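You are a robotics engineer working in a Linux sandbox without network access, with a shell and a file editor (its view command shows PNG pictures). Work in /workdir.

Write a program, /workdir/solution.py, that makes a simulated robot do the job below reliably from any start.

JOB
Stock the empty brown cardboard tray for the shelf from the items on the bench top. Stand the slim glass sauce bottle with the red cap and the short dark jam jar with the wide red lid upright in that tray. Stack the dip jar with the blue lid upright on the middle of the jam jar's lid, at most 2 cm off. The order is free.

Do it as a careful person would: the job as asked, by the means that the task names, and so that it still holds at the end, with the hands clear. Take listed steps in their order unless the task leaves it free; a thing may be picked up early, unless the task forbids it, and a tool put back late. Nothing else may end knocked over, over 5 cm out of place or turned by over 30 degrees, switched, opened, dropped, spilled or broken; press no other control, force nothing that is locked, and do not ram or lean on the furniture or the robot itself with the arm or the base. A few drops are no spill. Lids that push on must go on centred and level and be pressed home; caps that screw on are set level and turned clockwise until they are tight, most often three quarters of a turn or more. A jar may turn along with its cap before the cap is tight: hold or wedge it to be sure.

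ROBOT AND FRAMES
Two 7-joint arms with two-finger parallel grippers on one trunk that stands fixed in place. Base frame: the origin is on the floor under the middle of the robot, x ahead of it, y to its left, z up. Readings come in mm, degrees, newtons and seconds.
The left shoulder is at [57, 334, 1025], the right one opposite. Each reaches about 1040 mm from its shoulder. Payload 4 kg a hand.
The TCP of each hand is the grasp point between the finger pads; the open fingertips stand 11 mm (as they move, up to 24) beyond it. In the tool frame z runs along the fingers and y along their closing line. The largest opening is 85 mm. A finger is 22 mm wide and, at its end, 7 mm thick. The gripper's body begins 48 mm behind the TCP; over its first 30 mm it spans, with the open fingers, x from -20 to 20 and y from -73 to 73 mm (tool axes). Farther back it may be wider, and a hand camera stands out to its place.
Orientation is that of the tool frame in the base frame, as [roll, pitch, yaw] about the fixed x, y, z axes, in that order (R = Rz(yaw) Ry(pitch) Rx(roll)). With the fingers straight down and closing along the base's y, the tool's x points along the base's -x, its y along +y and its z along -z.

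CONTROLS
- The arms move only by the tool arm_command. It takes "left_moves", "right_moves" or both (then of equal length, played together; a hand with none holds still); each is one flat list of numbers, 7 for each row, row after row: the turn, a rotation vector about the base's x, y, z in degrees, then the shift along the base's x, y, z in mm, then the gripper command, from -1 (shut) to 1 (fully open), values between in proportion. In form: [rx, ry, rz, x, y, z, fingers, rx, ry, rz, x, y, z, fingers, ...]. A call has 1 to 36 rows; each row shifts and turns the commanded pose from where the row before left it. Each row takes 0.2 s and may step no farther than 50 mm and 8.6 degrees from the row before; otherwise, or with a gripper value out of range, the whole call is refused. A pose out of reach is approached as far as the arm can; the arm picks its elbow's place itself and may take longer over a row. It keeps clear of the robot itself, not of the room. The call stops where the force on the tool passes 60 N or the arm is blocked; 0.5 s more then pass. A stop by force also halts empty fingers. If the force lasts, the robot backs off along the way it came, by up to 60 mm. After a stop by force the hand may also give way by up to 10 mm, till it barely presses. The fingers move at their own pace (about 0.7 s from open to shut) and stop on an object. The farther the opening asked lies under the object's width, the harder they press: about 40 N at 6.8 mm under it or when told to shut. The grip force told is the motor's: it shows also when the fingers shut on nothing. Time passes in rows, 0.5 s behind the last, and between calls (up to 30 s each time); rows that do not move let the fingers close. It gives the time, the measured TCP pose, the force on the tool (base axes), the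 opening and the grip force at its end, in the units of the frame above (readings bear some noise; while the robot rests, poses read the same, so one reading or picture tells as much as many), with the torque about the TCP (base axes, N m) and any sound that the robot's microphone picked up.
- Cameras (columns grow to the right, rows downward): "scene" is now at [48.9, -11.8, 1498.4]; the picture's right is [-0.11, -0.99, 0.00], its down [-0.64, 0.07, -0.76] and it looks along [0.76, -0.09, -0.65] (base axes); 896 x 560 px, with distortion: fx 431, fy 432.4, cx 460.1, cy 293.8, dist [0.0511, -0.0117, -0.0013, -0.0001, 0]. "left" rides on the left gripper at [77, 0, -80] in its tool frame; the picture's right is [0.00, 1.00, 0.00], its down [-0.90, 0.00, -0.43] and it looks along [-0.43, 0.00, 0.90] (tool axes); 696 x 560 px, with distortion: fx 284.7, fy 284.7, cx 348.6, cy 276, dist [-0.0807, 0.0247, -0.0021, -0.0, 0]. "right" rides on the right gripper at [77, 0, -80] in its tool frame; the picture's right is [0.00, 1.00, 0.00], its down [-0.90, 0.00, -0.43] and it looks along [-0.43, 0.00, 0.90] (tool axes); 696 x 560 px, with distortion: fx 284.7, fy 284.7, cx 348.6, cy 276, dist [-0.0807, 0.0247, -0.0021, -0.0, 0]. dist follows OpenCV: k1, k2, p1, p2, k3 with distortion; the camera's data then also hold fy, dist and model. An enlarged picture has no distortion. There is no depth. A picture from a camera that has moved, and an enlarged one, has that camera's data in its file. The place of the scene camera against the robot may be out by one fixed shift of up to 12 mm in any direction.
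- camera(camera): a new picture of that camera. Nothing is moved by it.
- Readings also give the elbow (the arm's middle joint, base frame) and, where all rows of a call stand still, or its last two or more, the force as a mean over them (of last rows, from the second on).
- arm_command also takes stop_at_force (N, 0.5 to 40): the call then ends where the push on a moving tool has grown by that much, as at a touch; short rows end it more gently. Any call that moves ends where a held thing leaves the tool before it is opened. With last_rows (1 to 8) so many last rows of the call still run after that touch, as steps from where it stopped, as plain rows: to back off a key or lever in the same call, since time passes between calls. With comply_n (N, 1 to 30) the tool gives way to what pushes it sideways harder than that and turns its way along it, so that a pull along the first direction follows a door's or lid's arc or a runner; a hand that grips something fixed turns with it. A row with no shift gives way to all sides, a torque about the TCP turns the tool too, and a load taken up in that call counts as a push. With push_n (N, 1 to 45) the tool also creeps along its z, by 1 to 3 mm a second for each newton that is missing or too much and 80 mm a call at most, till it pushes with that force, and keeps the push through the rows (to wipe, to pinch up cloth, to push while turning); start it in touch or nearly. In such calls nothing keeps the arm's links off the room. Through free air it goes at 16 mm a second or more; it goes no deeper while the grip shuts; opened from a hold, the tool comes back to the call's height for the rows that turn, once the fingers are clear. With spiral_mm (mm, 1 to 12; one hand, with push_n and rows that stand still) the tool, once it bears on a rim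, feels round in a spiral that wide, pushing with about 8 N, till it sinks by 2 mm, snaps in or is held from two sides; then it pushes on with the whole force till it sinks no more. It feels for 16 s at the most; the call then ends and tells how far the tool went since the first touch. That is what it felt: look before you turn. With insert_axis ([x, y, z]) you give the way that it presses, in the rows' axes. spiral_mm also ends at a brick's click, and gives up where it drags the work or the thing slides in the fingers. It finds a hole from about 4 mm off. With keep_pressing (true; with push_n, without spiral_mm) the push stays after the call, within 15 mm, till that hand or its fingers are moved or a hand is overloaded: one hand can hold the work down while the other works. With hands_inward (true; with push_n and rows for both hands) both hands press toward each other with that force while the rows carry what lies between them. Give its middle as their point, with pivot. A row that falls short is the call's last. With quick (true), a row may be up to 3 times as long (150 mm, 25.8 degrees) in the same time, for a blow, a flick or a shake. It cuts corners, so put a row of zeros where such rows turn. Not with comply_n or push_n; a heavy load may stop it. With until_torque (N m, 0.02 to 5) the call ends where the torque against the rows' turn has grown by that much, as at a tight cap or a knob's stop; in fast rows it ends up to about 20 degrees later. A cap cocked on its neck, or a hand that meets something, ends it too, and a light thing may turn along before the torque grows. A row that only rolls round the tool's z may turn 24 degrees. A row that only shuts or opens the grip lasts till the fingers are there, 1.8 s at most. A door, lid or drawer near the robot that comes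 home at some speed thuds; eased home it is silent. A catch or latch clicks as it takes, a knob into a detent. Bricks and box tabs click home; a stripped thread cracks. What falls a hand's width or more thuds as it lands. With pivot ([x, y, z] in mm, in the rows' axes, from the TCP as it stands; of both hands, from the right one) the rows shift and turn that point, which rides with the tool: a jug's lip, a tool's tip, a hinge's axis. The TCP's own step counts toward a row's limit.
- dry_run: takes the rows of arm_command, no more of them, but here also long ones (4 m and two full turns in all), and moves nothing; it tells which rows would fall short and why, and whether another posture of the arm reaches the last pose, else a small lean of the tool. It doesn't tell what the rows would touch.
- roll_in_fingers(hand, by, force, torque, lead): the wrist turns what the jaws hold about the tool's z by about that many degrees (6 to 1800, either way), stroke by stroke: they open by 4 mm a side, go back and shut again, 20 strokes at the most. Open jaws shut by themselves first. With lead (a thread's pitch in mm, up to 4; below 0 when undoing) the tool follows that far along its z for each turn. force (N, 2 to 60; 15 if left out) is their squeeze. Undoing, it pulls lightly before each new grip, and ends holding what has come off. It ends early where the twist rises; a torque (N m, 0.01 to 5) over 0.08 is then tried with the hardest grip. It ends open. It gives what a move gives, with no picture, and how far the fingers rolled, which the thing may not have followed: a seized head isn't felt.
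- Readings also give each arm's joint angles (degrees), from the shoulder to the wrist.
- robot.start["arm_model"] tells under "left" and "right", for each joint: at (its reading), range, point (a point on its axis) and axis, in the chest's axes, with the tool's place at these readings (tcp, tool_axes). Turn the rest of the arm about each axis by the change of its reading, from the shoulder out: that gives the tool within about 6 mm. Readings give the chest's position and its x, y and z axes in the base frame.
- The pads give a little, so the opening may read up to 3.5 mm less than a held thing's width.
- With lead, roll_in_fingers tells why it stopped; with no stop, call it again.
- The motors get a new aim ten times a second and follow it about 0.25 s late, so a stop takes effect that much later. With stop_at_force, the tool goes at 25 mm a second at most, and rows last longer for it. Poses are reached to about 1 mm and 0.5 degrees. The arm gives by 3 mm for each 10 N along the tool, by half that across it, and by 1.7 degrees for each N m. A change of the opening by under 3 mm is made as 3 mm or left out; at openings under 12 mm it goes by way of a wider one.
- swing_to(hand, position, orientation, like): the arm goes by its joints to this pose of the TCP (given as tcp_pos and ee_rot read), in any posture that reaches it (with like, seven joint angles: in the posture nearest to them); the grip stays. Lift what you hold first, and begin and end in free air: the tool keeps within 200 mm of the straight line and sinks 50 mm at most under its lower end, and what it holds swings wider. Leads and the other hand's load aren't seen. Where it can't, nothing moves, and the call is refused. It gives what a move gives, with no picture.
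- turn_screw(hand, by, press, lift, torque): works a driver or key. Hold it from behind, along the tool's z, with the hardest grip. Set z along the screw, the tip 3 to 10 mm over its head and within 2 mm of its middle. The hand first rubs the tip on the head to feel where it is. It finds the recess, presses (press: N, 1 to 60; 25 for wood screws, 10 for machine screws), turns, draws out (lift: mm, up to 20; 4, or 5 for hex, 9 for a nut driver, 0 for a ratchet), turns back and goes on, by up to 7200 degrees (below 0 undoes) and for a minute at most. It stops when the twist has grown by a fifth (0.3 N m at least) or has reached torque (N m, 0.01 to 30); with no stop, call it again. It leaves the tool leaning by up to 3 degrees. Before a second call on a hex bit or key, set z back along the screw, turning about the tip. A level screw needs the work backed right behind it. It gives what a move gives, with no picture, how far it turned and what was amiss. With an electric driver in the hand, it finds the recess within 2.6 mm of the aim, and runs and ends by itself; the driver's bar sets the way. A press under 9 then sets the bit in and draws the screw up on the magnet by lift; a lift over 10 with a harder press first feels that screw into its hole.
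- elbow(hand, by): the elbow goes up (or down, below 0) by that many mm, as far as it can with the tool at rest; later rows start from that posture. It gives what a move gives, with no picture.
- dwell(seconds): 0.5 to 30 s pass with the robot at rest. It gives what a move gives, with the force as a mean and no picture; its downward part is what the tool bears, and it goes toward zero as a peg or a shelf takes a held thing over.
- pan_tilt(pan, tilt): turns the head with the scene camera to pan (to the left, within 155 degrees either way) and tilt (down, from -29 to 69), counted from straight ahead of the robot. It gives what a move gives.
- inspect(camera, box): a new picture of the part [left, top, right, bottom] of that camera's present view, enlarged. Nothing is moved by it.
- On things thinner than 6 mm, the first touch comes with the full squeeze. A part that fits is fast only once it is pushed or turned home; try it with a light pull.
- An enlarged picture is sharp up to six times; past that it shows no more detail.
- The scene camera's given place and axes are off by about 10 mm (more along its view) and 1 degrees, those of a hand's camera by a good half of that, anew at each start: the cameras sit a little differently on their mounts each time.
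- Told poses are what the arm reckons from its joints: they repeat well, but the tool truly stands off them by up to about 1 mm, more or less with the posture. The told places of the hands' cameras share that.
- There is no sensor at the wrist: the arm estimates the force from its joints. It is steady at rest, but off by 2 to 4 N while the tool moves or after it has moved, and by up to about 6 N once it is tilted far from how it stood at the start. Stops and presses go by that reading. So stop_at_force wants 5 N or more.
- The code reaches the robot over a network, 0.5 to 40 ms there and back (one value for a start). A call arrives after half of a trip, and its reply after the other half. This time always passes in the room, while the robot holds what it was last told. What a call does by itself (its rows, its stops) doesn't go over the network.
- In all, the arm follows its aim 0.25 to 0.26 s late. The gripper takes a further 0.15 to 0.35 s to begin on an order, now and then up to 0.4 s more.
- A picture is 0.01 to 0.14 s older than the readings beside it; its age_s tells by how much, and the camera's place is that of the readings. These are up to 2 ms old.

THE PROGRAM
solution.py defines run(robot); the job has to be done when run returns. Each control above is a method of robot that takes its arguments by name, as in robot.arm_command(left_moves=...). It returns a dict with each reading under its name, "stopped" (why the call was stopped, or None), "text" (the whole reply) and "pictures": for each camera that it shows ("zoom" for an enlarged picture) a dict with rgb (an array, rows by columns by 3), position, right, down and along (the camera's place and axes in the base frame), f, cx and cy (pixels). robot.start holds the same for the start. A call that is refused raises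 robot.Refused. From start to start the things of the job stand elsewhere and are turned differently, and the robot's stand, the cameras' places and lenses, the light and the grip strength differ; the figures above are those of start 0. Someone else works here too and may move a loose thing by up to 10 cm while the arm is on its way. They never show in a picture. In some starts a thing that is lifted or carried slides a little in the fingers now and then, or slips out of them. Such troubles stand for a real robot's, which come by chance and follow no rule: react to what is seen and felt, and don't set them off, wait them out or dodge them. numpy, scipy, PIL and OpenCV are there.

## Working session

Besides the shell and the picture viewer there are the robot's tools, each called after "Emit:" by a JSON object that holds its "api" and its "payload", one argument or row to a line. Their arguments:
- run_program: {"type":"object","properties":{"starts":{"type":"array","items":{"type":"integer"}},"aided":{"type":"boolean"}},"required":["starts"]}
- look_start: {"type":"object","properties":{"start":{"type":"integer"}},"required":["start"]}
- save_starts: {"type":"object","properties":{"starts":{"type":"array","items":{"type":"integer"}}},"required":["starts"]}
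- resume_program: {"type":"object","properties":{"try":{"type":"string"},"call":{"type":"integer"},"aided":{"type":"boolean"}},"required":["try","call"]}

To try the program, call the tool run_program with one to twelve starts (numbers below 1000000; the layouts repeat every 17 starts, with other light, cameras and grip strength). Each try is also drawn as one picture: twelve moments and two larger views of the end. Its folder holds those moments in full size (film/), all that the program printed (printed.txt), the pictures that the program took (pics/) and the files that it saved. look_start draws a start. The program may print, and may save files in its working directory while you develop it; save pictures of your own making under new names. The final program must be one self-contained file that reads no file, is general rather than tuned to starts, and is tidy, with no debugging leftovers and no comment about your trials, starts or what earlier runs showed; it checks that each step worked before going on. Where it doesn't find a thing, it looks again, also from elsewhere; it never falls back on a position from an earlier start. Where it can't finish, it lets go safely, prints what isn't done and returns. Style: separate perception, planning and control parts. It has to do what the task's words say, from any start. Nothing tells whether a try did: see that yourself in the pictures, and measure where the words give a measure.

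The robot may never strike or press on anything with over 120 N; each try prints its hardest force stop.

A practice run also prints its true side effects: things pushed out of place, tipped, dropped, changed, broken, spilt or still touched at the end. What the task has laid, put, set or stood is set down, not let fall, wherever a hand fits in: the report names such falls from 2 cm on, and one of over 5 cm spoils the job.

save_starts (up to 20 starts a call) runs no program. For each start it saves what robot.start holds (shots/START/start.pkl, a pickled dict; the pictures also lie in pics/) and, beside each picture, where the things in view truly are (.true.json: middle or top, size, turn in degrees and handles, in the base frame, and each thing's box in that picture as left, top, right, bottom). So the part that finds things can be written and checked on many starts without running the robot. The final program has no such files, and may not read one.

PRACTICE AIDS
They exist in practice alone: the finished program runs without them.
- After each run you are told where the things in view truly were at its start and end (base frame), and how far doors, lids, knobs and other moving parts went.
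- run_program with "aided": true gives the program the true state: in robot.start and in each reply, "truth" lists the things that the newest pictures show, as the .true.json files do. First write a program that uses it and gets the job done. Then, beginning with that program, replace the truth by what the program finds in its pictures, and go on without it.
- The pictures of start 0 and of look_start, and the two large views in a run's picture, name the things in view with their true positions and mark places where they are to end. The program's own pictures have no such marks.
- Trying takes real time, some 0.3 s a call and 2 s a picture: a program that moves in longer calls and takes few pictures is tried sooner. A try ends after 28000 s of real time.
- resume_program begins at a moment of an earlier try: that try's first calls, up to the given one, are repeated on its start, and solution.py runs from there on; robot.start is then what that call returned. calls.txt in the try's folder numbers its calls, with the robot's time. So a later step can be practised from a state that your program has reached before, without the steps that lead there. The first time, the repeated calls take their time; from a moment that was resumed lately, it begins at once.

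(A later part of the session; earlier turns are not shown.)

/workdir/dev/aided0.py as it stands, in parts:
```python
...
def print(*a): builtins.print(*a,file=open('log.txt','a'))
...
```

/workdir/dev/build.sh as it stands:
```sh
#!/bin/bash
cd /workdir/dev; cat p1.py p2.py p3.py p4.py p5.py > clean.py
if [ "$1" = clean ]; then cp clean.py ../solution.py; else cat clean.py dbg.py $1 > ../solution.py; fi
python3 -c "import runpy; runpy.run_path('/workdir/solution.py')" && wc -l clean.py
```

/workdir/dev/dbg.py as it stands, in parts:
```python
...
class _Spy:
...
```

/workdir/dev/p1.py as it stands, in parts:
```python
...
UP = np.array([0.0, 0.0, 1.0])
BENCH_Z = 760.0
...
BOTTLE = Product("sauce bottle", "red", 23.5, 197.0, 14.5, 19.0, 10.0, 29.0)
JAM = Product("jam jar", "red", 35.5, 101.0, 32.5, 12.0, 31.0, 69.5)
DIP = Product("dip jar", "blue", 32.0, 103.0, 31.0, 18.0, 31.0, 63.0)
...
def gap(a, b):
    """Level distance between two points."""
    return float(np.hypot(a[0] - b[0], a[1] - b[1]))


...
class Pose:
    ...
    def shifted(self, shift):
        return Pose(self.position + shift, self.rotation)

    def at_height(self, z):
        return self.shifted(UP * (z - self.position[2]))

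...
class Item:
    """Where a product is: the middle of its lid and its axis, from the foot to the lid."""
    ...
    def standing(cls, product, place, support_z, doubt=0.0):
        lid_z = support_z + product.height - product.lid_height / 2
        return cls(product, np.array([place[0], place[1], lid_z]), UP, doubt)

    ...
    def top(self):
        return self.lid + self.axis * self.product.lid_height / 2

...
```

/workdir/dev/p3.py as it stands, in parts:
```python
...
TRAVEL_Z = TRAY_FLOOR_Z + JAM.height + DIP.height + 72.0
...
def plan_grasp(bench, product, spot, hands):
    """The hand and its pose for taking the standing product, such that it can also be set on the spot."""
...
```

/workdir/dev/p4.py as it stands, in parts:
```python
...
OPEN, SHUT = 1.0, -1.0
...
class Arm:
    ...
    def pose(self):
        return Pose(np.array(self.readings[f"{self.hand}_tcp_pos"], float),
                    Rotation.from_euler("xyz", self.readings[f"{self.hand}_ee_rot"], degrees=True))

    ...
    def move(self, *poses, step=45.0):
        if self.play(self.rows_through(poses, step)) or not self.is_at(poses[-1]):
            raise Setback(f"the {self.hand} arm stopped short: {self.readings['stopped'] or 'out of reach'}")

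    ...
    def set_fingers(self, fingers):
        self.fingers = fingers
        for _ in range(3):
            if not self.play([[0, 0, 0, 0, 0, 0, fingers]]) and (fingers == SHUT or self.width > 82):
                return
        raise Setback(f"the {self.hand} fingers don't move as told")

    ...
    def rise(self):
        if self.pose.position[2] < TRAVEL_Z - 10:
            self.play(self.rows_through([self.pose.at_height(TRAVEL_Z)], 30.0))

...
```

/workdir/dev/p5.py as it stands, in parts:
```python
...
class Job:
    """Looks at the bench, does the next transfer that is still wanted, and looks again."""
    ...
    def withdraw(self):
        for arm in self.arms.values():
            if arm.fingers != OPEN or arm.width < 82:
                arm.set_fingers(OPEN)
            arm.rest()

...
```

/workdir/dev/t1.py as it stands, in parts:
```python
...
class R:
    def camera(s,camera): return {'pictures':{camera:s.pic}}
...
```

View /tmp/a.png

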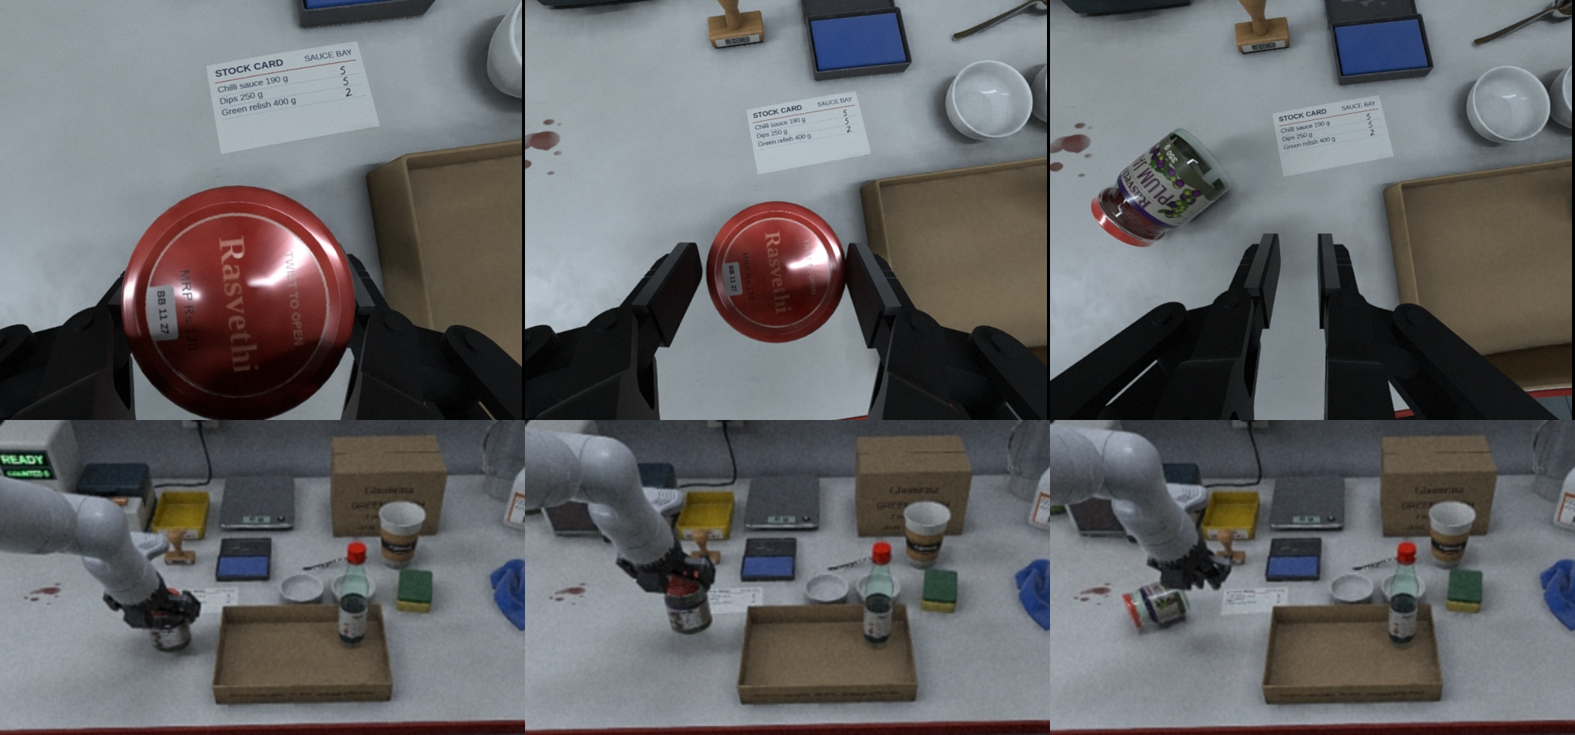

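```bash
cd /workdir/runs; for s in 2006 2007 2008 2009 2010 2011 2012 2014 2015 2016 2017; do echo == $s; grep hold 007_start$s/log.txt | awk '{printf "%s %s %s %s t%s | ", substr($2,1,1), $5,$6,$7,$9} END {print ""}' | sed 's/\[//g; s/\]//g' | cut -c1-700; done; sed -n '/take.set_fingers.play        l/,$p' 007_start2016/log.txt | cut -c1-170
```

```text
== 2006
s 0.7, -0.7, 1.0 t3.7 | s -0.1, 0.0, -0.5 t-0.7 | s -0.1, 0.0, -0.5 t-1.1 | s -0.1, 0.1, -0.4 t-0.5 | j -0.2, 0.0, -0.2 t0.3 | j 0.1, -0.0, -0.2 t0.5 | j 0.0, -0.0, -0.1 t0.5 | j -0.1, 0.1, -0.5 t0.5 | d 0.2, 0.0, -0.1 t0.4 | d 0.3, 0.1, -0.2 t-0.6 | d 0.1, 0.0, -0.1 t-0.4 | d 0.2, 0.1, -0.1 t-0.0 | d -0.2, -0.2, -0.8 t-0.4 | d 0.2, 0.1, -0.3 t-0.5 | 
== 2007
s -0.3, -0.0, 0.1 t-0.7 | s 0.1, 0.0, 0.5 t-0.2 | s -0.0, 0.0, 0.3 t-0.2 | s 0.1, 0.0, 0.2 t0.2 | j -0.1, -0.0, 0.1 t0.3 | j -0.0, 0.0, 0.2 t0.0 | j 0.1, -0.0, 0.7 t0.7 | j 0.1, -0.0, 0.6 t0.4 | d 0.3, 0.0, -0.2 t0.2 | d 0.3, 0.1, 0.1 t0.1 | d 0.3, 0.1, -0.2 t0.1 | d 0.3, 0.2, 0.0 t0.1 | d 0.2, 0.2, -0.3 t-0.1 | 
== 2008
s 0.0, -0.0, -0.0 t-0.7 | s 0.1, 0.0, -0.1 t-0.3 | s 0.0, 0.0, 0.5 t0.1 | s -0.5, -0.2, -0.2 t-4.9 | s -1.1, -0.6, -0.9 t-7.3 | s -0.4, -0.2, -0.1 t-5.0 | s -0.7, -0.4, -0.1 t-6.8 | s -0.7, -0.4, 0.1 t-4.3 | j -0.4, 0.0, 0.3 t0.3 | j -0.1, 0.0, 0.0 t0.8 | j -0.1, 0.0, 0.2 t2.3 | j -0.1, 0.0, 0.5 t1.9 | d 0.0, 0.0, 0.2 t-0.0 | d 0.1, 0.0, -0.4 t-0.1 | d -0.1, -0.0, 0.6 t-0.3 | d 0.0, 0.0, -0.2 t-0.4 | d 0.1, 0.1, 0.0 t-0.4 | 
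== 2009
s 0.0, -0.0, 0.0 t-0.9 | s 0.1, -0.1, 0.6 t-0.8 | s 0.0, -0.0, -0.1 t-0.9 | s 0.0, -0.0, -0.2 t-0.1 | j 0.4, -0.0, -0.2 t0.0 | j -2.3, 0.6, -3.5 t3.4 | j -2.4, 0.9, -3.8 t3.3 | j -2.1, 0.8, -3.7 t3.0 | d 0.1, 0.0, -0.3 t0.0 | d 0.1, 0.0, -0.3 t-0.0 | d -0.4, -0.2, -0.5 t0.0 | d -0.2, -0.1, -0.6 t0.3 | d -0.0, -0.0, -0.1 t0.1 | 
== 2010
s -0.3, -0.0, -0.7 t-0.6 | s 0.3, 0.1, 0.7 t-0.4 | s 0.2, 0.1, 1.2 t-0.7 | s 0.2, 0.1, 0.9 t0.0 | j 0.5, -0.0, -0.2 t-0.3 | j 0.6, -0.1, -0.1 t-0.5 | j 0.2, -0.1, -0.2 t-0.7 | j 0.4, -0.2, -0.4 t-0.8 | j 0.4, -0.2, -0.2 t-0.8 | d -0.3, 0.0, 0.2 t1.7 | d -0.0, -0.0, 0.4 t1.4 | d -0.2, -0.1, 0.5 t0.2 | d -0.2, -0.1, 0.2 t1.0 | d 0.0, 0.0, 0.4 t1.3 | 
== 2011
s -0.1, -0.0, 0.2 t-0.8 | s -0.1, -0.0, 0.7 t0.7 | s 0.1, 0.0, 0.2 t0.4 | s 0.0, 0.0, 0.8 t1.0 | j 0.3, 0.0, 0.2 t-0.0 | j -0.3, 0.1, -0.2 t1.0 | j -0.1, 0.1, 0.4 t1.2 | j -0.2, 0.1, 0.6 t2.2 | j -0.1, 0.0, 0.3 t1.8 | d -0.2, 0.0, -0.1 t-0.3 | d 0.0, 0.0, 0.4 t-0.0 | d -0.8, -0.3, -0.2 t-0.4 | d -0.7, -0.5, 0.2 t-0.5 | d -0.7, -0.5, -0.3 t-0.9 | 
== 2012
s -0.1, 0.0, 0.3 t-0.6 | s 0.2, 0.0, 0.1 t-0.9 | s 0.5, 0.2, 0.1 t0.1 | s 0.0, 0.0, -0.2 t0.2 | s 0.0, 0.0, 0.3 t0.5 | j 0.2, -0.1, 0.6 t0.6 | j 0.1, -0.1, 0.5 t0.1 | j -0.1, 0.1, 0.2 t0.5 | j 0.1, -0.1, 0.2 t0.9 | d -0.2, 0.2, -0.1 t0.1 | d 0.0, -0.0, -0.2 t0.0 | d 0.2, -0.1, -0.1 t0.0 | d 0.2, -0.1, 0.1 t0.1 | 
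== 2014
s 0.1, 0.0, -0.4 t-0.3 | s -0.4, -0.1, -0.3 t0.1 | s -0.2, -0.1, -0.1 t0.3 | j -0.1, 0.0, 0.0 t0.4 | j -2.2, 1.1, -2.5 t0.5 | j -2.1, 1.1, -2.3 t0.6 | j -2.1, 1.1, -2.2 t0.2 | d 0.1, -0.0, 0.1 t0.8 | d -0.1, -0.0, 0.0 t-0.2 | d 0.2, 0.0, 0.3 t0.9 | d -0.0, -0.0, 0.6 t-0.2 | d -0.2, -0.1, 0.5 t0.1 | d 0.1, 0.0, 0.5 t0.1 | 
== 2015
s 0.1, -0.0, 0.5 t-1.4 | s -0.4, -0.0, -0.4 t-1.4 | s -0.5, -0.2, -0.1 t-0.1 | s -0.2, -0.1, -1.0 t0.1 | s -0.2, -0.1, -0.6 t0.7 | j 0.2, -0.0, 0.1 t0.8 | j -0.1, 0.0, 0.1 t1.9 | j -0.3, 0.2, 0.6 t2.8 | j -0.2, 0.1, 0.3 t2.6 | j -0.3, 0.1, 0.4 t1.2 | d 0.1, -0.0, -0.3 t-0.2 | d 0.0, 0.0, 0.1 t-0.3 | d -0.0, -0.0, -0.1 t-0.0 | d -0.5, -0.3, 0.8 t0.3 | d -0.2, -0.1, 0.2 t0.4 | d 0.1, 0.1, 0.1 t0.3 | 
== 2016
s 0.3, -0.0, 0.1 t-0.5 | s 0.1, 0.0, 0.2 t-0.5 | s 0.5, 0.1, 0.3 t-0.1 | s 0.3, 0.1, 0.3 t0.1 | s 0.0, 0.0, -0.5 t0.1 | j 0.4, -0.0, 0.3 t-0.0 | j 0.2, -0.1, 0.1 t-0.5 | j 0.1, -0.0, 0.2 t-0.6 | j 0.3, -0.1, 0.3 t-0.7 | d 0.5, 0.0, 0.3 t2.3 | d 0.4, 0.1, 0.5 t2.3 | d 0.4, 0.1, 0.6 t2.4 | d 0.7, 0.4, 1.0 t2.7 | d 0.7, 0.4, 1.7 t3.8 | d 0.3, 0.2, 0.8 t2.8 | 
== 2017
s 0.1, 0.0, -0.2 t-0.0 | s -0.4, -0.1, -0.2 t-3.7 | s -1.2, -0.6, 0.2 t-6.6 | s -1.1, -0.5, -0.2 t-6.5 | s -0.7, -0.3, 0.6 t-6.5 | j 0.1, -0.0, -0.0 t0.3 | j -0.1, 0.0, -0.2 t0.4 | j -0.1, 0.1, 0.0 t1.1 | j 0.1, -0.0, 0.2 t1.6 | d 0.2, -0.0, -0.2 t0.2 | d 0.0, 0.0, 0.5 t1.7 | d -0.1, -0.1, -0.0 t1.5 | d -0.2, -0.2, 0.1 t1.7 | d -0.2, -0.1, -0.0 t4.8 | d -0.2, -0.2, 0.2 t6.1 | d 0.0, 0.0, 0.2 t1.2 | d 0.0, 0.0, 0.2 t1.3 | d -0.0, -0.0, 0.3 t4.8 | 
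  79.4 take.set_fingers.play        l [765, 267, 829] w70.7 g32 F-0.4   
  80.7 deliver.move.play            l [764, 266, 898] w70.7 g31 F-3.8   
       hold jam jar slid [0.4, -0.0, 0.3] turn -0.0 foot [763.8, 266.2, 829.6]
       see sau[796.5, -39.5, 951.5]r6s9 dip[749.2, -325.1, 854.0]s9r9 ([752.0, 51.0], 90) 0.3s
  83.9 deliver.move.play            l [737, 121, 899] w70.7 g32 F-2.3   
       hold jam jar slid [0.2, -0.1, 0.1] turn -0.5 foot [736.8, 120.3, 830.5]
       see sau[796.5, -39.5, 951.5]r4s9 dip[749.2, -325.1, 854.0]s9r9 ([751.0, 51.0], 90) 0.3s
  85.4 deliver.move.play            l [733, 96, 899] w70.7 g32 F-2.5   
       hold jam jar slid [0.1, -0.0, 0.2] turn -0.6 foot [732.6, 95.8, 830.0]
       see sau[796.5, -39.5, 951.5]r4s9 dip[749.2, -325.1, 854.0]s9r9 ([751.0, 51.0], 90) 0.3s
  88.6 set_down.feel.play           l [733, 96, 847] w70.7 g32 F-1.9   
  91.5 set_down.feel.play           l [734, 97, 833] w70.7 g32 F0.2 STOP stopped in row 12 (left hand): the force on the tool changed by as much as was asked; the command
       hold jam jar slid [0.3, -0.1, 0.3] turn -0.7 foot [733.6, 96.1, 764.4]
  93.6 set_down.set_fingers.play    l [733, 97, 832] w85.2 g0 F0.4   
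  95.1 set_down.move.play           l [733, 96, 916] w85.2 g0 F-0.3   
       see sau[796.5, -39.5, 951.5] jam[733.6, 96.5, 859.0]l9 dip[749.2, -325.1, 854.0] ([749.0, 50.0], 90) 0.1s
  96.8 rest.rise.play               l [733, 96, 1040] w85.2 g0 F-0.6   
  99.3 withdraw.rest.play           l [509, 420, 1090] w85.2 g0 F0.0   
       see sau[796.5, -39.5, 951.5]r4s9 jam[733.6, 96.5, 859.0]l9r9s9 dip[749.2, -325.1, 854.0]s9r9 ([752.0, 50.0], 90) 0.5s
       cal True {'s': [3.8, 2.2, 7.8, -0.4, 0.4, 0.1], 'l': [0.4, -0.3, 10.7, -0.1, -0.3, -0.2], 'r': [-7.4, -1.7, -13.6, -0.1, 0.4, 0.1]}
 102.9 approach.move.play           r [749, -326, 1040] w85.2 g0 F1.6   
       see sau[796.5, -39.5, 951.5]s9 jam[733.6, 96.5, 859.0]l9s9 dip[748.9, -327.2, 854.0]s9r9 ([751.0, 49.0], 90) 0.4s
 105.7 approach.move.play           r [750, -326, 902] w85.2 g0 F0.6   
       see sau[796.5, -39.5, 951.5]s9 jam[733.6, 96.5, 859.0]l9s9 dip[748.5, -326.7, 854.0]s9r9 ([752.0, 49.0], 90) 0.4s
 109.7 approach.feel.play           r [748, -327, 832] w85.2 g0 F1.7   
       see sau[796.5, -39.5, 951.5]s9 jam[733.6, 96.5, 859.0]s9l9 dip[748.3, -326.7, 854.0]r8 ([752.0, 49.0], 90) 0.4s
 112.0 take.set_fingers.play        r [748, -327, 832] w63.2 g32 F1.4   
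 113.2 deliver.move.play            r [748, -328, 902] w63.2 g31 F-0.1   
       hold dip jar slid [0.5, 0.0, 0.3] turn 2.3 foot [748.5, -327.6, 830.2]
       see sau[796.5, -39.5, 951.5]s9 jam[733.6, 96.5, 859.0]l9s9 ([752.0, 49.0], 90) 0.3s
 115.5 deliver.move.play            r [716, -183, 902] w63.2 g32 F0.8   
       hold dip jar slid [0.4, 0.1, 0.5] turn 2.3 foot [716.2, -183.2, 830.0]
       see sau[796.5, -39.5, 951.5]s9 jam[733.6, 96.5, 859.0]l9s9 ([752.0, 49.0], 90) 0.3s
 118.7 deliver.move.play            r [697, -37, 954] w63.2 g32 F-0.2   
       hold dip jar slid [0.4, 0.1, 0.6] turn 2.4 foot [698.0, -36.2, 881.9]
       see sau[792.9, -39.3, 951.5]s4r9 jam[733.6, 96.5, 859.0]l9s9r9 ([751.0, 49.0], 90) 0.4s
 121.2 deliver.move.play            r [733, 96, 962] w63.2 g32 F1.8   
       hold dip jar slid [0.7, 0.4, 1.0] turn 2.7 foot [737.1, 98.9, 890.3]
       see sau[792.9, -39.3, 951.5]r5s9 jam[733.6, 96.5, 859.0]l7s7 ([752.0, 49.0], 90) 0.3s
 122.6 deliver.move.play            r [732, 94, 961] w63.2 g32 F0.3   
       hold dip jar slid [0.7, 0.4, 1.7] turn 3.8 foot [735.2, 97.5, 890.0]
       see sau[792.9, -39.3, 951.5]r4s9 jam[733.6, 96.5, 859.0]s7l7 ([752.0, 49.0], 90) 0.4s
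 124.3 set_down.feel.play           r [731, 95, 951] w63.2 g32 F0.8   
 126.8 set_down.feel.play           r [732, 96, 939] w63.2 g32 F3.0 STOP stopped in row 10 (right hand): the force on the tool changed by as much as was asked; the comman
       hold dip jar slid [0.3, 0.2, 0.8] turn 2.8 foot [732.0, 96.6, 867.3]
 128.2 set_down.set_fingers.play    r [732, 95, 939] w84.8 g0 F1.5   
 129.7 set_down.move.play           r [731, 96, 1020] w85.2 g0 F1.4   
       see sau[792.9, -39.3, 951.5]r9 jam[733.6, 96.5, 859.0] dip[727.9, 92.6, 959.0]r9 ([752.0, 49.0], 90) 0.2s
 130.8 rest.rise.play               r [732, 95, 1040] w84.8 g0 F2.3   
 134.1 withdraw.rest.play           r [509, -420, 1090] w85.2 g0 F3.6   
       see sau[792.9, -39.3, 951.5]r5s9 jam[733.6, 96.5, 859.0]s4r5l5 dip[727.9, 92.6, 959.0]r5l7s9 ([752.0, 50.0], 90) 0.6s
       cal True {'s': [1.6, 1.7, 7.8, -0.4, 0.6, 0.1], 'l': [0.4, -0.3, 10.6, -0.1, -0.2, -0.2], 'r': [-7.5, -1.7, -13.6, -0.1, 0.4, 0.1]}
```

```bash
cd /workdir/runs; sed -n '74,84p' 007_start2013/calls.txt; for s in 2017 2008; do sed -n '/take.set_fingers.play        r/,/rest.rise/p' 007_start$s/log.txt | cut -c1-130 | head -24; done;  sed -n '/take.set_fingers.play        l/,$p' 007_start2015/log.txt | grep -E "see|hold|set_down" | cut -c1-150
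```

```text
74 70.7 s camera
75 70.7 s camera
76 70.8 s camera
77 72.8 s arm_command
78 72.8 s camera
79 74.0 s arm_command
80 74.0 s camera
81 74.0 s camera
82 74.0 s camera
83 75.2 s arm_command
84 75.2 s camera
  28.0 take.set_fingers.play        r [840, -277, 947] w28.8 g29 F2.9   
  29.9 deliver.move.play            r [839, -277, 1018] w28.8 g29 F-2.1   
       hold sauce bottle slid [0.1, 0.0, -0.2] turn -0.0 foot [839.1, -277.3, 830.6]
       see jam[714.6, 253.9, 855.0]s9l9 dip[652.7, -353.0, 854.0]s9 ([614.0, 40.0], 93) 0.3s
  33.0 deliver.move.play            r [752, -162, 1016] w28.8 g29 F-1.0   
       hold sauce bottle slid [-0.4, -0.1, -0.2] turn -3.7 foot [740.0, -165.7, 829.0]
       see jam[714.5, 253.9, 855.0]s9l9 dip[646.7, -350.1, 854.0]r4s9 ([614.0, 40.0], 93) 0.3s
  35.3 deliver.move.play            r [664, -47, 1018] w28.8 g29 F-0.5   
       hold sauce bottle slid [-1.2, -0.6, 0.2] turn -6.6 foot [654.9, -52.3, 831.6]
       see jam[712.5, 253.8, 855.0]s9l9r9 dip[646.7, -350.1, 854.0]s9 ([613.0, 39.0], 93) 0.3s
  36.6 deliver.move.play            r [666, -46, 1016] w28.8 g29 F-0.7   
       hold sauce bottle slid [-1.1, -0.5, -0.2] turn -6.5 foot [664.8, -46.5, 829.0]
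       see jam[713.5, 253.6, 855.0]s9l9r9 dip[646.7, -350.1, 854.0]s9 ([614.0, 39.0], 93) 0.3s
  39.9 set_down.feel.play           r [663, -47, 965] w28.8 g29 F-0.7   
  42.7 set_down.feel.play           r [665, -46, 952] w28.8 g29 F1.6 STOP stopped in row 11 (right hand): the force on the tool ch
       hold sauce bottle slid [-0.7, -0.3, 0.6] turn -6.5 foot [664.9, -45.9, 765.4]
  44.0 set_down.set_fingers.play    r [665, -46, 952] w85.2 g0 F1.3   
  45.4 set_down.move.play           r [664, -46, 1013] w85.2 g0 F0.2   
       see sau[685.9, -37.8, 951.5]r9 jam[713.8, 254.0, 855.0]r9 dip[646.7, -350.1, 854.0] ([613.0, 40.0], 93) 0.2s
  46.3 rest.rise.play               r [665, -47, 1039] w85.2 g0 F1.0   
  98.3 take.set_fingers.play        r [649, -352, 833] w62.4 g28 F1.0   
  99.7 deliver.move.play            r [649, -352, 902] w62.4 g28 F1.2   
       hold dip jar slid [0.2, -0.0, -0.2] turn 0.2 foot [648.6, -352.0, 829.7]
       see sau[685.9, -37.8, 951.5]l9s9 jam[592.9, 78.9, 859.0]s9l9 ([614.0, 39.0], 93) 0.3s
  29.8 take.set_fingers.play        r [706, -438, 946] w28.3 g31 F1.8   
  31.0 deliver.move.play            r [706, -437, 1016] w28.3 g31 F0.5   
       hold sauce bottle slid [0.0, -0.0, -0.0] turn -0.7 foot [704.0, -436.8, 830.0]
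       see jam[702.8, 327.1, 855.0]s9l9 dip[590.0, -270.8, 854.0]s9 ([655.0, 112.0], 0) 0.3s
  33.3 deliver.move.play            r [717, -294, 1016] w28.3 g30 F0.0   
       hold sauce bottle slid [0.1, 0.0, -0.1] turn -0.3 foot [716.0, -293.0, 830.1]
       see jam[702.7, 327.2, 855.0]s9l9 dip[591.2, -270.3, 854.0]r6s9 ([655.0, 113.0], 0) 0.3s
  35.7 deliver.move.play            r [729, -149, 1016] w28.3 g31 F-1.8   
       hold sauce bottle slid [0.0, 0.0, 0.5] turn 0.1 foot [727.7, -148.1, 830.2]
       see jam[702.8, 327.1, 855.0]s9l9 dip[591.2, -270.3, 854.0]s9 ([657.0, 112.0], 0) 0.3s
  38.0 deliver.move.play            r [740, -6, 1015] w28.3 g30 F-3.5   
       hold sauce bottle slid [-0.5, -0.2, -0.2] turn -4.9 foot [724.8, -12.8, 829.6]
       see jam[702.3, 327.2, 855.0]r5s9l9 dip[591.2, -270.3, 854.0]s9 ([657.0, 111.0], 0) 0.3s
  39.8 deliver.move.play            r [747, 68, 1016] w28.3 g31 F-0.9   
       hold sauce bottle slid [-1.1, -0.6, -0.9] turn -7.3 foot [736.1, 63.7, 829.6]
       see jam[702.8, 325.6, 855.0]r8s9l9 dip[591.2, -270.3, 854.0]s9 ([657.0, 111.0], 0) 0.3s
  41.1 deliver.move.play            r [747, 67, 1018] w28.3 g31 F-1.8   
       hold sauce bottle slid [-0.4, -0.2, -0.1] turn -5.0 foot [751.5, 71.2, 831.5]
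       see jam[703.3, 325.5, 855.0]r8s9l9 dip[591.2, -270.3, 854.0]s9 ([656.0, 112.0], 0) 0.3s
  42.4 deliver.move.play            r [747, 67, 1016] w28.3 g30 F-0.9   
       hold sauce bottle slid [-0.7, -0.4, -0.1] turn -6.8 foot [739.6, 63.3, 829.6]
       see jam[703.0, 325.7, 855.0]r8s9l9 dip[591.2, -270.3, 854.0]s9 ([657.0, 111.0], 0) 0.3s
  45.5 set_down.feel.play           r [747, 67, 964] w28.3 g31 F-0.7   
  48.3 set_down.feel.play           r [748, 67, 951] w28.3 g30 F1.2 STOP stopped in row 11 (right hand): the force on the tool cha
       hold jam jar slid [0.2, -0.0, 0.1] turn 0.8 foot [738.2, 213.5, 829.8]
       see sau[748.8, -90.1, 951.5]r9s9 dip[609.4, -454.6, 854.0]s9r9 ([704.0, -1.0], 90) 0.3s
       hold jam jar slid [-0.1, 0.0, 0.1] turn 1.9 foot [690.3, 83.2, 829.1]
       see sau[748.8, -90.1, 951.5]r9s9 dip[609.4, -454.6, 854.0]s9r9 ([703.0, -0.0], 90) 0.4s
       hold jam jar slid [-0.3, 0.2, 0.6] turn 2.8 foot [677.5, 38.4, 832.1]
       see sau[748.8, -90.1, 951.5]r9s9 dip[609.4, -454.6, 854.0]s9r9 ([702.0, 0.0], 90) 0.3s
       hold jam jar slid [-0.2, 0.1, 0.3] turn 2.6 foot [674.0, 39.3, 828.7]
       see sau[748.8, -90.1, 951.5]r9s9 dip[609.4, -454.6, 854.0]s9r9 ([703.0, -0.0], 90) 0.4s
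  85.3 set_down.feel.play           l [672, 40, 849] w69.3 g23 F1.5   
  87.9 set_down.feel.play           l [673, 40, 835] w69.3 g24 F3.8 STOP stopped in row 10 (left hand): the force on the tool changed by as much as wa
       hold jam jar slid [-0.3, 0.1, 0.4] turn 1.2 foot [670.4, 41.6, 765.5]
  89.4 set_down.set_fingers.play    l [673, 40, 835] w84.7 g0 F4.1   
  91.7 set_down.move.play           l [672, 40, 915] w84.7 g0 F2.6   
       see sau[748.8, -90.1, 951.5] jam[670.4, 41.2, 859.0]l9 dip[609.4, -454.6, 854.0] ([700.0, 0.0], 90) 0.1s
       see sau[748.8, -90.1, 951.5]r9s9 jam[674.8, 36.1, 859.0]r9s9l9 dip[609.4, -454.6, 854.0]s9r9 ([705.0, -4.0], 90) 0.5s
       see sau[748.8, -90.1, 951.5]s9 jam[672.6, 38.2, 859.0]s9l9 dip[609.4, -454.6, 854.0]s9r9 ([702.0, -2.0], 90) 0.4s
       see sau[748.8, -90.1, 951.5]s9 jam[672.6, 38.5, 859.0]s9l9 dip[610.0, -455.4, 854.0]s9r9 ([702.0, -2.0], 90) 0.7s
       see sau[748.8, -90.1, 951.5]s9 jam[672.6, 38.3, 859.0]s9l9 dip[610.0, -455.1, 854.0]r9 ([703.0, -2.0], 90) 0.4s
       hold dip jar slid [0.1, -0.0, -0.3] turn -0.2 foot [609.6, -455.8, 829.3]
       see sau[748.8, -90.1, 951.5]s9 jam[672.6, 38.7, 859.0]s9l9 ([703.0, -2.0], 90) 0.4s
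       hold dip jar slid [0.0, 0.0, 0.1] turn -0.3 foot [620.9, -305.2, 830.7]
       see sau[748.8, -90.1, 951.5]s9 jam[672.6, 38.3, 859.0]s9l9 ([702.0, -2.0], 90) 0.3s
       hold dip jar slid [-0.0, -0.0, -0.1] turn -0.0 foot [626.2, -155.3, 846.0]
       see sau[748.8, -90.1, 951.5]s9 jam[672.6, 38.2, 859.0]s9l9 ([702.0, -2.0], 90) 0.3s
       hold dip jar slid [-0.5, -0.3, 0.8] turn 0.3 foot [660.5, -10.7, 889.3]
       see sau[748.8, -90.1, 951.5]r8 jam[671.7, 39.0, 859.0]r5s9l9 ([702.0, -2.0], 90) 0.3s
       hold dip jar slid [-0.2, -0.1, 0.2] turn 0.4 foot [672.3, 38.2, 890.3]
       see sau[748.8, -90.1, 951.5]r5s9 jam[671.7, 39.0, 859.0]s7l8 ([702.0, -2.0], 90) 0.3s
 121.5 set_down.feel.play           r [672, 38, 951] w62.3 g24 F-0.5   
 124.4 set_down.feel.play           r [673, 39, 938] w62.3 g24 F0.9 STOP stopped in row 11 (right hand): the force on the tool changed by as much as w
       hold dip jar slid [0.1, 0.1, 0.1] turn 0.3 foot [673.4, 39.0, 865.2]
 125.8 set_down.set_fingers.play    r [672, 38, 937] w85.3 g0 F0.4   
 127.4 set_down.move.play           r [673, 38, 1019] w85.3 g0 F-0.2   
       see sau[748.8, -90.1, 951.5]r9 jam[671.7, 39.0, 859.0] dip[672.9, 38.8, 959.0]r9 ([697.0, -2.0], 90) 0.2s
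       see sau[748.8, -90.1, 951.5]r8s9 jam[671.7, 39.0, 859.0]r5s5l5 dip[672.9, 38.8, 959.0]r7l9s9 ([702.0, -1.0], 90) 0.6s
```

```bash
cd /workdir; cp solution.py dev/last_sol.py; cat > solution.py <<'E'
import time, numpy as np
def run(robot):
    t0=None
    out=[]
    for i in range(70):
        r=robot.camera(camera='scene') if i%3==0 or i<25 else None
        if r:
            for t in r.get('truth',[]):
                if t['name'] in('small jam jar','small jam lid'):
                    out.append(f"{r.get('time')} {t['name'][-3:]} {t.get('centre')} tilt {t.get('tilt')} turn {t.get('turn')}")
        time.sleep(0.04 if i<25 else 0.1)
    open('log.txt','w').write('\n'.join(out))
E
```

```text
(no output)
```

Emit:
{"api": "resume_program", "payload": {
  "try": "007_start2013",
  "call": 79,
  "aided": true
}}

```text
start 2013: the program ran to its end; ended at 80 s after 40 calls; force stops 0; side effects: jam s tipped; picture: runs/008_start2013/film.png
truly, at the start (base frame, mm): red chilli sauce bottle middle [665.0, -438.0, 857.0], turned 147.0 degrees; delivery tray top [750.0, 0.0, 764.0], turned -90.0 degrees; small jam jar middle [801.0, 236.0, 809.0], turned 178.0 degrees; mint dip jar middle [758.0, -460.0, 810.0], turned -91.0 degrees; small jam lid middle [801.0, 236.0, 855.0], turned 178.0 degrees; red chilli sauce cap middle [665.0, -438.0, 948.0], turned 147.0 degrees
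truly, at the end (base frame, mm): red chilli sauce bottle middle [797.0, -89.0, 861.0], turned 176.0 degrees; delivery tray top [750.0, 0.0, 764.0], turned -90.0 degrees; small jam jar middle [1036.0, 451.0, 795.0], turned 28.0 degrees; mint dip jar middle [758.0, -460.0, 810.0], turned -91.0 degrees; small jam lid middle [1013.0, 492.0, 796.0], turned 28.0 degrees; stock card middle [920.0, 190.0, 760.0], turned -87.0 degrees; cardboard delivery tray middle [750.0, 0.0, 782.0], turned -90.0 degrees; rubber stamp middle [1050.0, 255.0, 799.0], turned -90.0 degrees; ink pad middle [1050.0, 120.0, 768.0], turned -90.0 degrees; tasting dish middle [920.0, 0.0, 775.0], turned -90.0 degrees; red chilli sauce cap middle [797.0, -89.0, 952.0], turned 176.0 degrees; mint dip lid middle [758.0, -460.0, 854.0], turned -91.0 degrees; clear key middle [1144.0, 380.0, 844.0], slid to -0.0 (shut 0.0, open 3.0); tasting dish middle [920.0, -100.0, 775.0], turned -90.0 degrees; power switch middle [1109.0, 450.0, 799.0], slid to 10.0 (shut 0.0, open 10.0); print key middle [1144.0, 430.0, 844.0], slid to -0.0 (shut 0.0, open 3.0)
truly, parts that move: relish carton front flap turns from 0 (shut) to 150 (open) degrees: -0 at the start, -0 to -0 on the way, -0 at the end; clear key slides from 0 (shut) to 3 (open) mm: -0 at the start, -0 to -0 on the way, -0 at the end; print key slides from 0 (shut) to 3 (open) mm: -0 at the start, -0 to -0 on the way, -0 at the end; power switch slides from 0 (shut) to 10 (open) mm: 10 at the start, 10 to 10 on the way, 10 at the end
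```

```bash
cd /workdir; cp dev/last_sol.py solution.py; grep jar runs/008_start2013/log.txt; python3 -c "
import json;d=json.load(open('shots/0/pics/000_scene.true.json')) if 0 else None" ; ls shots/0 shots/0/pics 2>/dev/null
```

```text
None jar [800.0, 236.0, 841.0] tilt 1 turn None
None jar [793.0, 250.0, 819.0] tilt 28 turn None
None jar [784.0, 269.0, 814.0] tilt 59 turn None
None jar [773.0, 295.0, 800.0] tilt 95 turn None
None jar [774.0, 314.0, 809.0] tilt 107 turn None
None jar [779.0, 322.0, 804.0] tilt 100 turn None
None jar [790.0, 326.0, 803.0] tilt 93 turn None
None jar [802.0, 327.0, 798.0] tilt 93 turn None
None jar [811.0, 326.0, 797.0] tilt 89 turn None
None jar [820.0, 328.0, 796.0] tilt 91 turn None
None jar [828.0, 331.0, 795.0] tilt 90 turn None
None jar [834.0, 335.0, 795.0] tilt 90 turn None
None jar [841.0, 339.0, 795.0] tilt 90 turn None
None jar [846.0, 342.0, 795.0] tilt 90 turn None
None jar [852.0, 346.0, 795.0] tilt 90 turn None
None jar [859.0, 350.0, 795.0] tilt 90 turn None
None jar [864.0, 353.0, 795.0] tilt 90 turn None
None jar [870.0, 356.0, 795.0] tilt 90 turn None
None jar [875.0, 360.0, 795.0] tilt 90 turn None
None jar [881.0, 363.0, 795.0] tilt 90 turn None
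None jar [887.0, 366.0, 795.0] tilt 90 turn None
None jar [893.0, 370.0, 795.0] tilt 90 turn None
None jar [898.0, 373.0, 795.0] tilt 90 turn None
None jar [903.0, 376.0, 795.0] tilt 90 turn None
None jar [909.0, 380.0, 795.0] tilt 90 turn None
None jar [929.0, 391.0, 795.0] tilt 90 turn None
None jar [952.0, 404.0, 795.0] tilt 90 turn None
None jar [971.0, 415.0, 795.0] tilt 90 turn None
None jar [989.0, 425.0, 795.0] tilt 90 turn None
None jar [1004.0, 433.0, 795.0] tilt 90 turn None
None jar [1015.0, 440.0, 795.0] tilt 90 turn None
None jar [1025.0, 445.0, 795.0] tilt 90 turn None
None jar [1031.0, 449.0, 795.0] tilt 90 turn None
None jar [1035.0, 451.0, 795.0] tilt 90 turn None
None jar [1036.0, 451.0, 795.0] tilt 90 turn None
None jar [1036.0, 451.0, 795.0] tilt 90 turn None
None jar [1036.0, 451.0, 795.0] tilt 90 turn None
None jar [1036.0, 451.0, 795.0] tilt 90 turn None
None jar [1036.0, 451.0, 795.0] tilt 90 turn None
None jar [1036.0, 451.0, 795.0] tilt 90 turn None
shots/0:
pics
start.pkl

shots/0/pics:
000_left.json
000_left.png
000_left.true.json
000_right.json
000_right.png
000_right.true.json
000_scene.json
000_scene.png
000_scene.true.json
```

```bash
cd /workdir; cat > dev/x_drop.py <<'E'

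def run(robot):
    spy=_Spy(robot); job=Job(spy); spy.pan_tilt(pan=0,tilt=48); job.withdraw()
    key={BOTTLE:'B',JAM:'J',DIP:'D'}
    def truth():
        r=spy.camera(camera='scene'); spy.camera(camera='left'); spy.camera(camera='right')
        for p,k in key.items():
            t=spy.T[k]; job.bench.items[p]=Item.standing(p,t['centre'],BENCH_Z)
    out=[]
    for p in (JAM,DIP,BOTTLE):
        for h in (12,20,20,30,30,40,40,55,55,70,70):
            truth(); t=spy.T[key[p]]; c0=np.array(t['centre'])
            if t.get('tilt',0)>5: break
            it=job.bench.items[p]
            try:
                hand,g=plan_grasp(job.bench,p,it.foot,job.arms); arm=job.arms[hand]
                if gap(arm.pose.position,g.position)>40: arm.rise(); arm.move(g.at_height(TRAVEL_Z))
                arm.move(g.at_height(max(arm.pose.position[2],it.top[2]+30)),g,step=30)
                arm.set_fingers(SHUT); arm.move(g.shifted(UP*h)); arm.set_fingers(OPEN); spy.dwell(seconds=0.8)
                arm.move(g.at_height(it.top[2]+30+h))
            except Setback as e: out.append(f'{key[p]} {e}'); break
            truth(); t=spy.T[key[p]]
            out.append(f"{key[p]}{h}:{int(gap(t['centre'],c0))}{'/TIP' if t.get('tilt',0)>5 else ''}")
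        job.withdraw()
    print(' '.join(out))
E
dev/build.sh x_drop.py
```

```text
1060 clean.py
```

Emit:
{"api": "run_program", "payload": {
  "starts": [1,4,7,11],
  "aided": true
}}

```text
start 1: the program ran to its end; ended at 238 s after 332 calls; force stops 0; side effects: jam s tipped; sauce red tipped; seat dip tipped; sauce red was dropped, not set down; jam s was dropped, not set down; picture: runs/009_start1/film.png
truly, at the start (base frame, mm): red chilli sauce bottle middle [769.0, -216.0, 857.0], turned -73.0 degrees; delivery tray top [709.0, 64.0, 764.0], turned -89.0 degrees; small jam jar middle [683.0, 387.0, 809.0], turned -162.0 degrees; mint dip jar middle [629.0, -320.0, 810.0], turned 105.0 degrees; small jam lid middle [683.0, 387.0, 855.0], turned -162.0 degrees
truly, at the end (base frame, mm): red chilli sauce bottle middle [855.0, -207.0, 784.0], turned -75.0 degrees; delivery tray top [709.0, 64.0, 764.0], turned -89.0 degrees; small jam jar middle [753.0, 327.0, 795.0], turned 180.0 degrees; mint dip jar middle [709.0, -191.0, 791.0], turned -5.0 degrees; small jam lid middle [754.0, 280.0, 796.0], turned 180.0 degrees
truly, parts that move: power switch slides from 0 (shut) to 10 (open) mm: 10 at the start, 10 to 10 on the way, 10 at the end; clear key slides from 0 (shut) to 3 (open) mm: -0 at the start, -0 to -0 on the way, -0 at the end; print key slides from 0 (shut) to 3 (open) mm: -0 at the start, -0 to -0 on the way, -0 at the end; left stock cupboard door turns from 0 (shut) to 108 (open) degrees: 0 at the start, 0 to 0 on the way, 0 at the end; right stock cupboard door turns from 0 (shut) to 108 (open) degrees: 0 at the start, 0 to 0 on the way, 0 at the end; relish carton front flap turns from 0 (shut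) to 150 (open) degrees: -0 at the start, -0 to -0 on the way, -0 at the end; spray bottle trigger turns from 0 (shut) to 20 (open) degrees: -0 at the start, -0 to -0 on the way, -0 at the end
J12:4 J20:5 J20:6 J30:7 J30:0 J40:7 J40:5 J55:14 J55:13 J70:106/TIP D12:3 D20:5 D20:6 D30:9 D30:1 D40:11 D40:13 D55:106/TIP B12:5 B20:3 B20:1 B30:3 B30:1 B40:0 B40:2 B55:92/TIP

start 4: the program ran to its end; ended at 200 s after 272 calls; force stops 0; side effects: jam s tipped; sauce red tipped; seat dip tipped; sauce red was dropped, not set down; seat dip was dropped, not set down; picture: runs/009_start4/film.png
truly, at the start (base frame, mm): red chilli sauce bottle middle [737.0, -319.0, 857.0], turned 44.0 degrees; delivery tray top [666.0, -39.0, 764.0], turned -86.0 degrees; small jam jar middle [623.0, 329.0, 809.0], turned -169.0 degrees; mint dip jar middle [635.0, -385.0, 810.0], turned -91.0 degrees; small jam lid middle [623.0, 329.0, 855.0], turned -169.0 degrees
truly, at the end (base frame, mm): red chilli sauce bottle middle [821.0, -387.0, 787.0], turned 52.0 degrees; delivery tray top [666.0, -39.0, 764.0], turned -86.0 degrees; small jam jar middle [676.0, 351.0, 795.0], turned 76.0 degrees; mint dip jar middle [680.0, -409.0, 792.0], turned -103.0 degrees; small jam lid middle [721.0, 339.0, 796.0], turned 76.0 degrees; mint dip lid middle [724.0, -419.0, 792.0], turned -103.0 degrees
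truly, parts that move: left stock cupboard door turns from 0 (shut) to 108 (open) degrees: 0 at the start, 0 to 0 on the way, 0 at the end; right stock cupboard door turns from 0 (shut) to 108 (open) degrees: 0 at the start, 0 to 0 on the way, 0 at the end; relish carton front flap turns from 0 (shut) to 150 (open) degrees: -0 at the start, -0 to -0 on the way, -0 at the end; spray bottle trigger turns from 0 (shut) to 20 (open) degrees: -0 at the start, -0 to -0 on the way, -0 at the end
J12:1 J20:2 J20:6 J30:11 J30:6 J40:3 J40:70/TIP D12:1 D20:6 D20:2 D30:6 D30:1 D40:52/TIP B12:2 B20:1 B20:1 B30:7 B30:1 B40:0 B40:0 B55:110/TIP

start 7: the program ran to its end; ended at 153 s after 218 calls; force stops 0; side effects: jam s tipped; sauce red tipped; sauce red was dropped, not set down; jam s was dropped, not set down; picture: runs/009_start7/film.png
truly, at the start (base frame, mm): red chilli sauce bottle middle [665.0, -438.0, 857.0], turned 147.0 degrees; delivery tray top [750.0, 0.0, 764.0], turned -90.0 degrees; small jam jar middle [801.0, 236.0, 809.0], turned 178.0 degrees; mint dip jar middle [758.0, -460.0, 810.0], turned -91.0 degrees; small jam lid middle [801.0, 236.0, 855.0], turned 178.0 degrees; red chilli sauce cap middle [665.0, -438.0, 948.0], turned 147.0 degrees; mint dip lid middle [758.0, -460.0, 854.0], turned -91.0 degrees
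truly, at the end (base frame, mm): red chilli sauce bottle middle [622.0, -322.0, 784.0], turned 11.0 degrees; delivery tray top [750.0, 0.0, 764.0], turned -90.0 degrees; small jam jar middle [877.0, 232.0, 796.0], turned -104.0 degrees; mint dip jar middle [758.0, -460.0, 810.0], turned -91.0 degrees; small jam lid middle [922.0, 222.0, 796.0], turned -104.0 degrees; mint dip lid middle [758.0, -460.0, 854.0], turned -91.0 degrees; red chilli sauce cap middle [604.0, -233.0, 783.0], turned 11.0 degrees
truly, parts that move: clear key slides from 0 (shut) to 3 (open) mm: -0 at the start, -0 to -0 on the way, -0 at the end; print key slides from 0 (shut) to 3 (open) mm: -0 at the start, -0 to -0 on the way, -0 at the end; power switch slides from 0 (shut) to 10 (open) mm: 10 at the start, 10 to 10 on the way, 10 at the end
J12:8 J20:3 J20:7 J30:4 J30:3 J40:81/TIP D no hand can take the dip jar to its place B12:1 B20:1 B20:2 B30:2 B30:2 B40:1 B40:3 B55:1 B55:1 B70:2 B70:117/TIP

start 11: the program ran to its end; ended at 232 s after 329 calls; force stops 0; side effects: jam s tipped; seat dip tipped; seat dip was dropped, not set down; sauce red was dropped, not set down; red chilli sauce bottle was let fall 6 cm into its place; picture: runs/009_start11/film.png
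truly, at the start (base frame, mm): red chilli sauce bottle middle [839.0, -276.0, 857.0], turned 146.0 degrees; delivery tray top [613.0, 40.0, 764.0], turned 93.0 degrees; small jam jar middle [713.0, 253.0, 809.0], turned 11.0 degrees; mint dip jar middle [648.0, -350.0, 810.0], turned 14.0 degrees; small jam lid middle [713.0, 253.0, 855.0], turned 11.0 degrees; mint dip lid middle [648.0, -350.0, 854.0], turned 14.0 degrees; cardboard delivery tray middle [613.0, 40.0, 782.0], turned 93.0 degrees
truly, at the end (base frame, mm): red chilli sauce bottle middle [840.0, -277.0, 857.0], turned 144.0 degrees; delivery tray top [613.0, 40.0, 764.0], turned 93.0 degrees; small jam jar middle [696.0, 319.0, 795.0], turned 12.0 degrees; mint dip jar middle [572.0, -293.0, 792.0], turned 107.0 degrees; small jam lid middle [686.0, 364.0, 796.0], turned 12.0 degrees; mint dip lid middle [530.0, -306.0, 792.0], turned 107.0 degrees; red chilli sauce cap middle [840.0, -277.0, 948.0], turned 144.0 degrees
truly, parts that move: clear key slides from 0 (shut) to 3 (open) mm: -0 at the start, -0 to -0 on the way, -0 at the end; print key slides from 0 (shut) to 3 (open) mm: -0 at the start, -0 to -0 on the way, -0 at the end; power switch slides from 0 (shut) to 10 (open) mm: 10 at the start, 10 to 10 on the way, 10 at the end; spray bottle trigger turns from 0 (shut) to 20 (open) degrees: -0 at the start, -0 to -0 on the way, -0 at the end; right stock cupboard door turns from 0 (shut) to 108 (open) degrees: 0 at the start, 0 to 0 on the way, 0 at the end; relish carton front flap turns from 0 (shut) to 150 (open) degrees: -0 at the start, -0 to -0 on the way, -0 at the end; relish carton back flap turns from 0 (shut) to 150 (open) degrees: -0 at the start, -0 to -0 on the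 way, -0 at the end; relish carton right flap turns from 0 (shut) to 150 (open) degrees: -0 at the start, -0 to -0 on the way, -0 at the end
J12:7 J20:1 J20:2 J30:3 J30:11 J40:7 J40:10 J55:59/TIP D12:4 D20:3 D20:1 D30:4 D30:17 D40:1 D40:113/TIP B12:3 B20:2 B20:1 B30:4 B30:0 B40:0 B40:0 B55:2 B55:1 B70:1 B70:2
```

```bash
cd /workdir/runs/007_start2017; grep -n "" calls.txt | sed -n '26,52p' | tr '\n' ';'; ls pics/*right.png | head -20 | tr '\n' ' '; python3 -c "
from PIL import Image
import glob
f=sorted(glob.glob('pics/*_right.png'))
ims=[Image.open(x).crop((198,130,498,430)).resize((450,450)) for x in f[9:13]]
l=sorted(glob.glob('pics/*_left.png')); s=sorted(glob.glob('pics/*_scene.png'))
print(f[9:13],l[7],s[7])
W=Image.new('RGB',(1800,1010))
for i,im in enumerate(ims): W.paste(im,(450*i,0))
W.paste(Image.open(l[7]),(0,450)); W.paste(Image.open(s[7]),(700,450))
W.resize((1440,808)).save('/tmp/a.png')"
```

```text
26:26 26.2 s camera;27:27 28.0 s arm_command;28:28 28.0 s camera;29:29 29.9 s arm_command;30:30 29.9 s camera;31:31 30.0 s camera;32:32 30.0 s camera;33:33 33.0 s arm_command;34:34 33.0 s camera;35:35 33.0 s camera;36:36 33.0 s camera;37:37 35.3 s arm_command;38:38 35.3 s camera;39:39 35.3 s camera;40:40 35.4 s camera;41:41 36.6 s arm_command;42:42 36.6 s camera;43:43 36.7 s camera;44:44 36.7 s camera;45:45 39.9 s arm_command;46:46 42.7 s arm_command;47:47 42.7 s camera;48:48 44.0 s arm_command;49:49 45.4 s arm_command;50:50 45.4 s camera;51:51 46.3 s arm_command;52:52 48.8 s arm_command;pics/000_right.png pics/007_right.png pics/009_right.png pics/013_right.png pics/015_right.png pics/018_right.png pics/021_right.png pics/025_right.png pics/029_right.png pics/031_right.png pics/035_right.png pics/039_right.png pics/043_right.png pics/047_right.png pics/051_right.png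 pics/054_right.png pics/060_right.png pics/074_right.png pics/078_right.png pics/082_right.png ['pics/031_right.png', 'pics/035_right.png', 'pics/039_right.png', 'pics/043_right.png'] pics/042_left.png pics/041_scene.png
```

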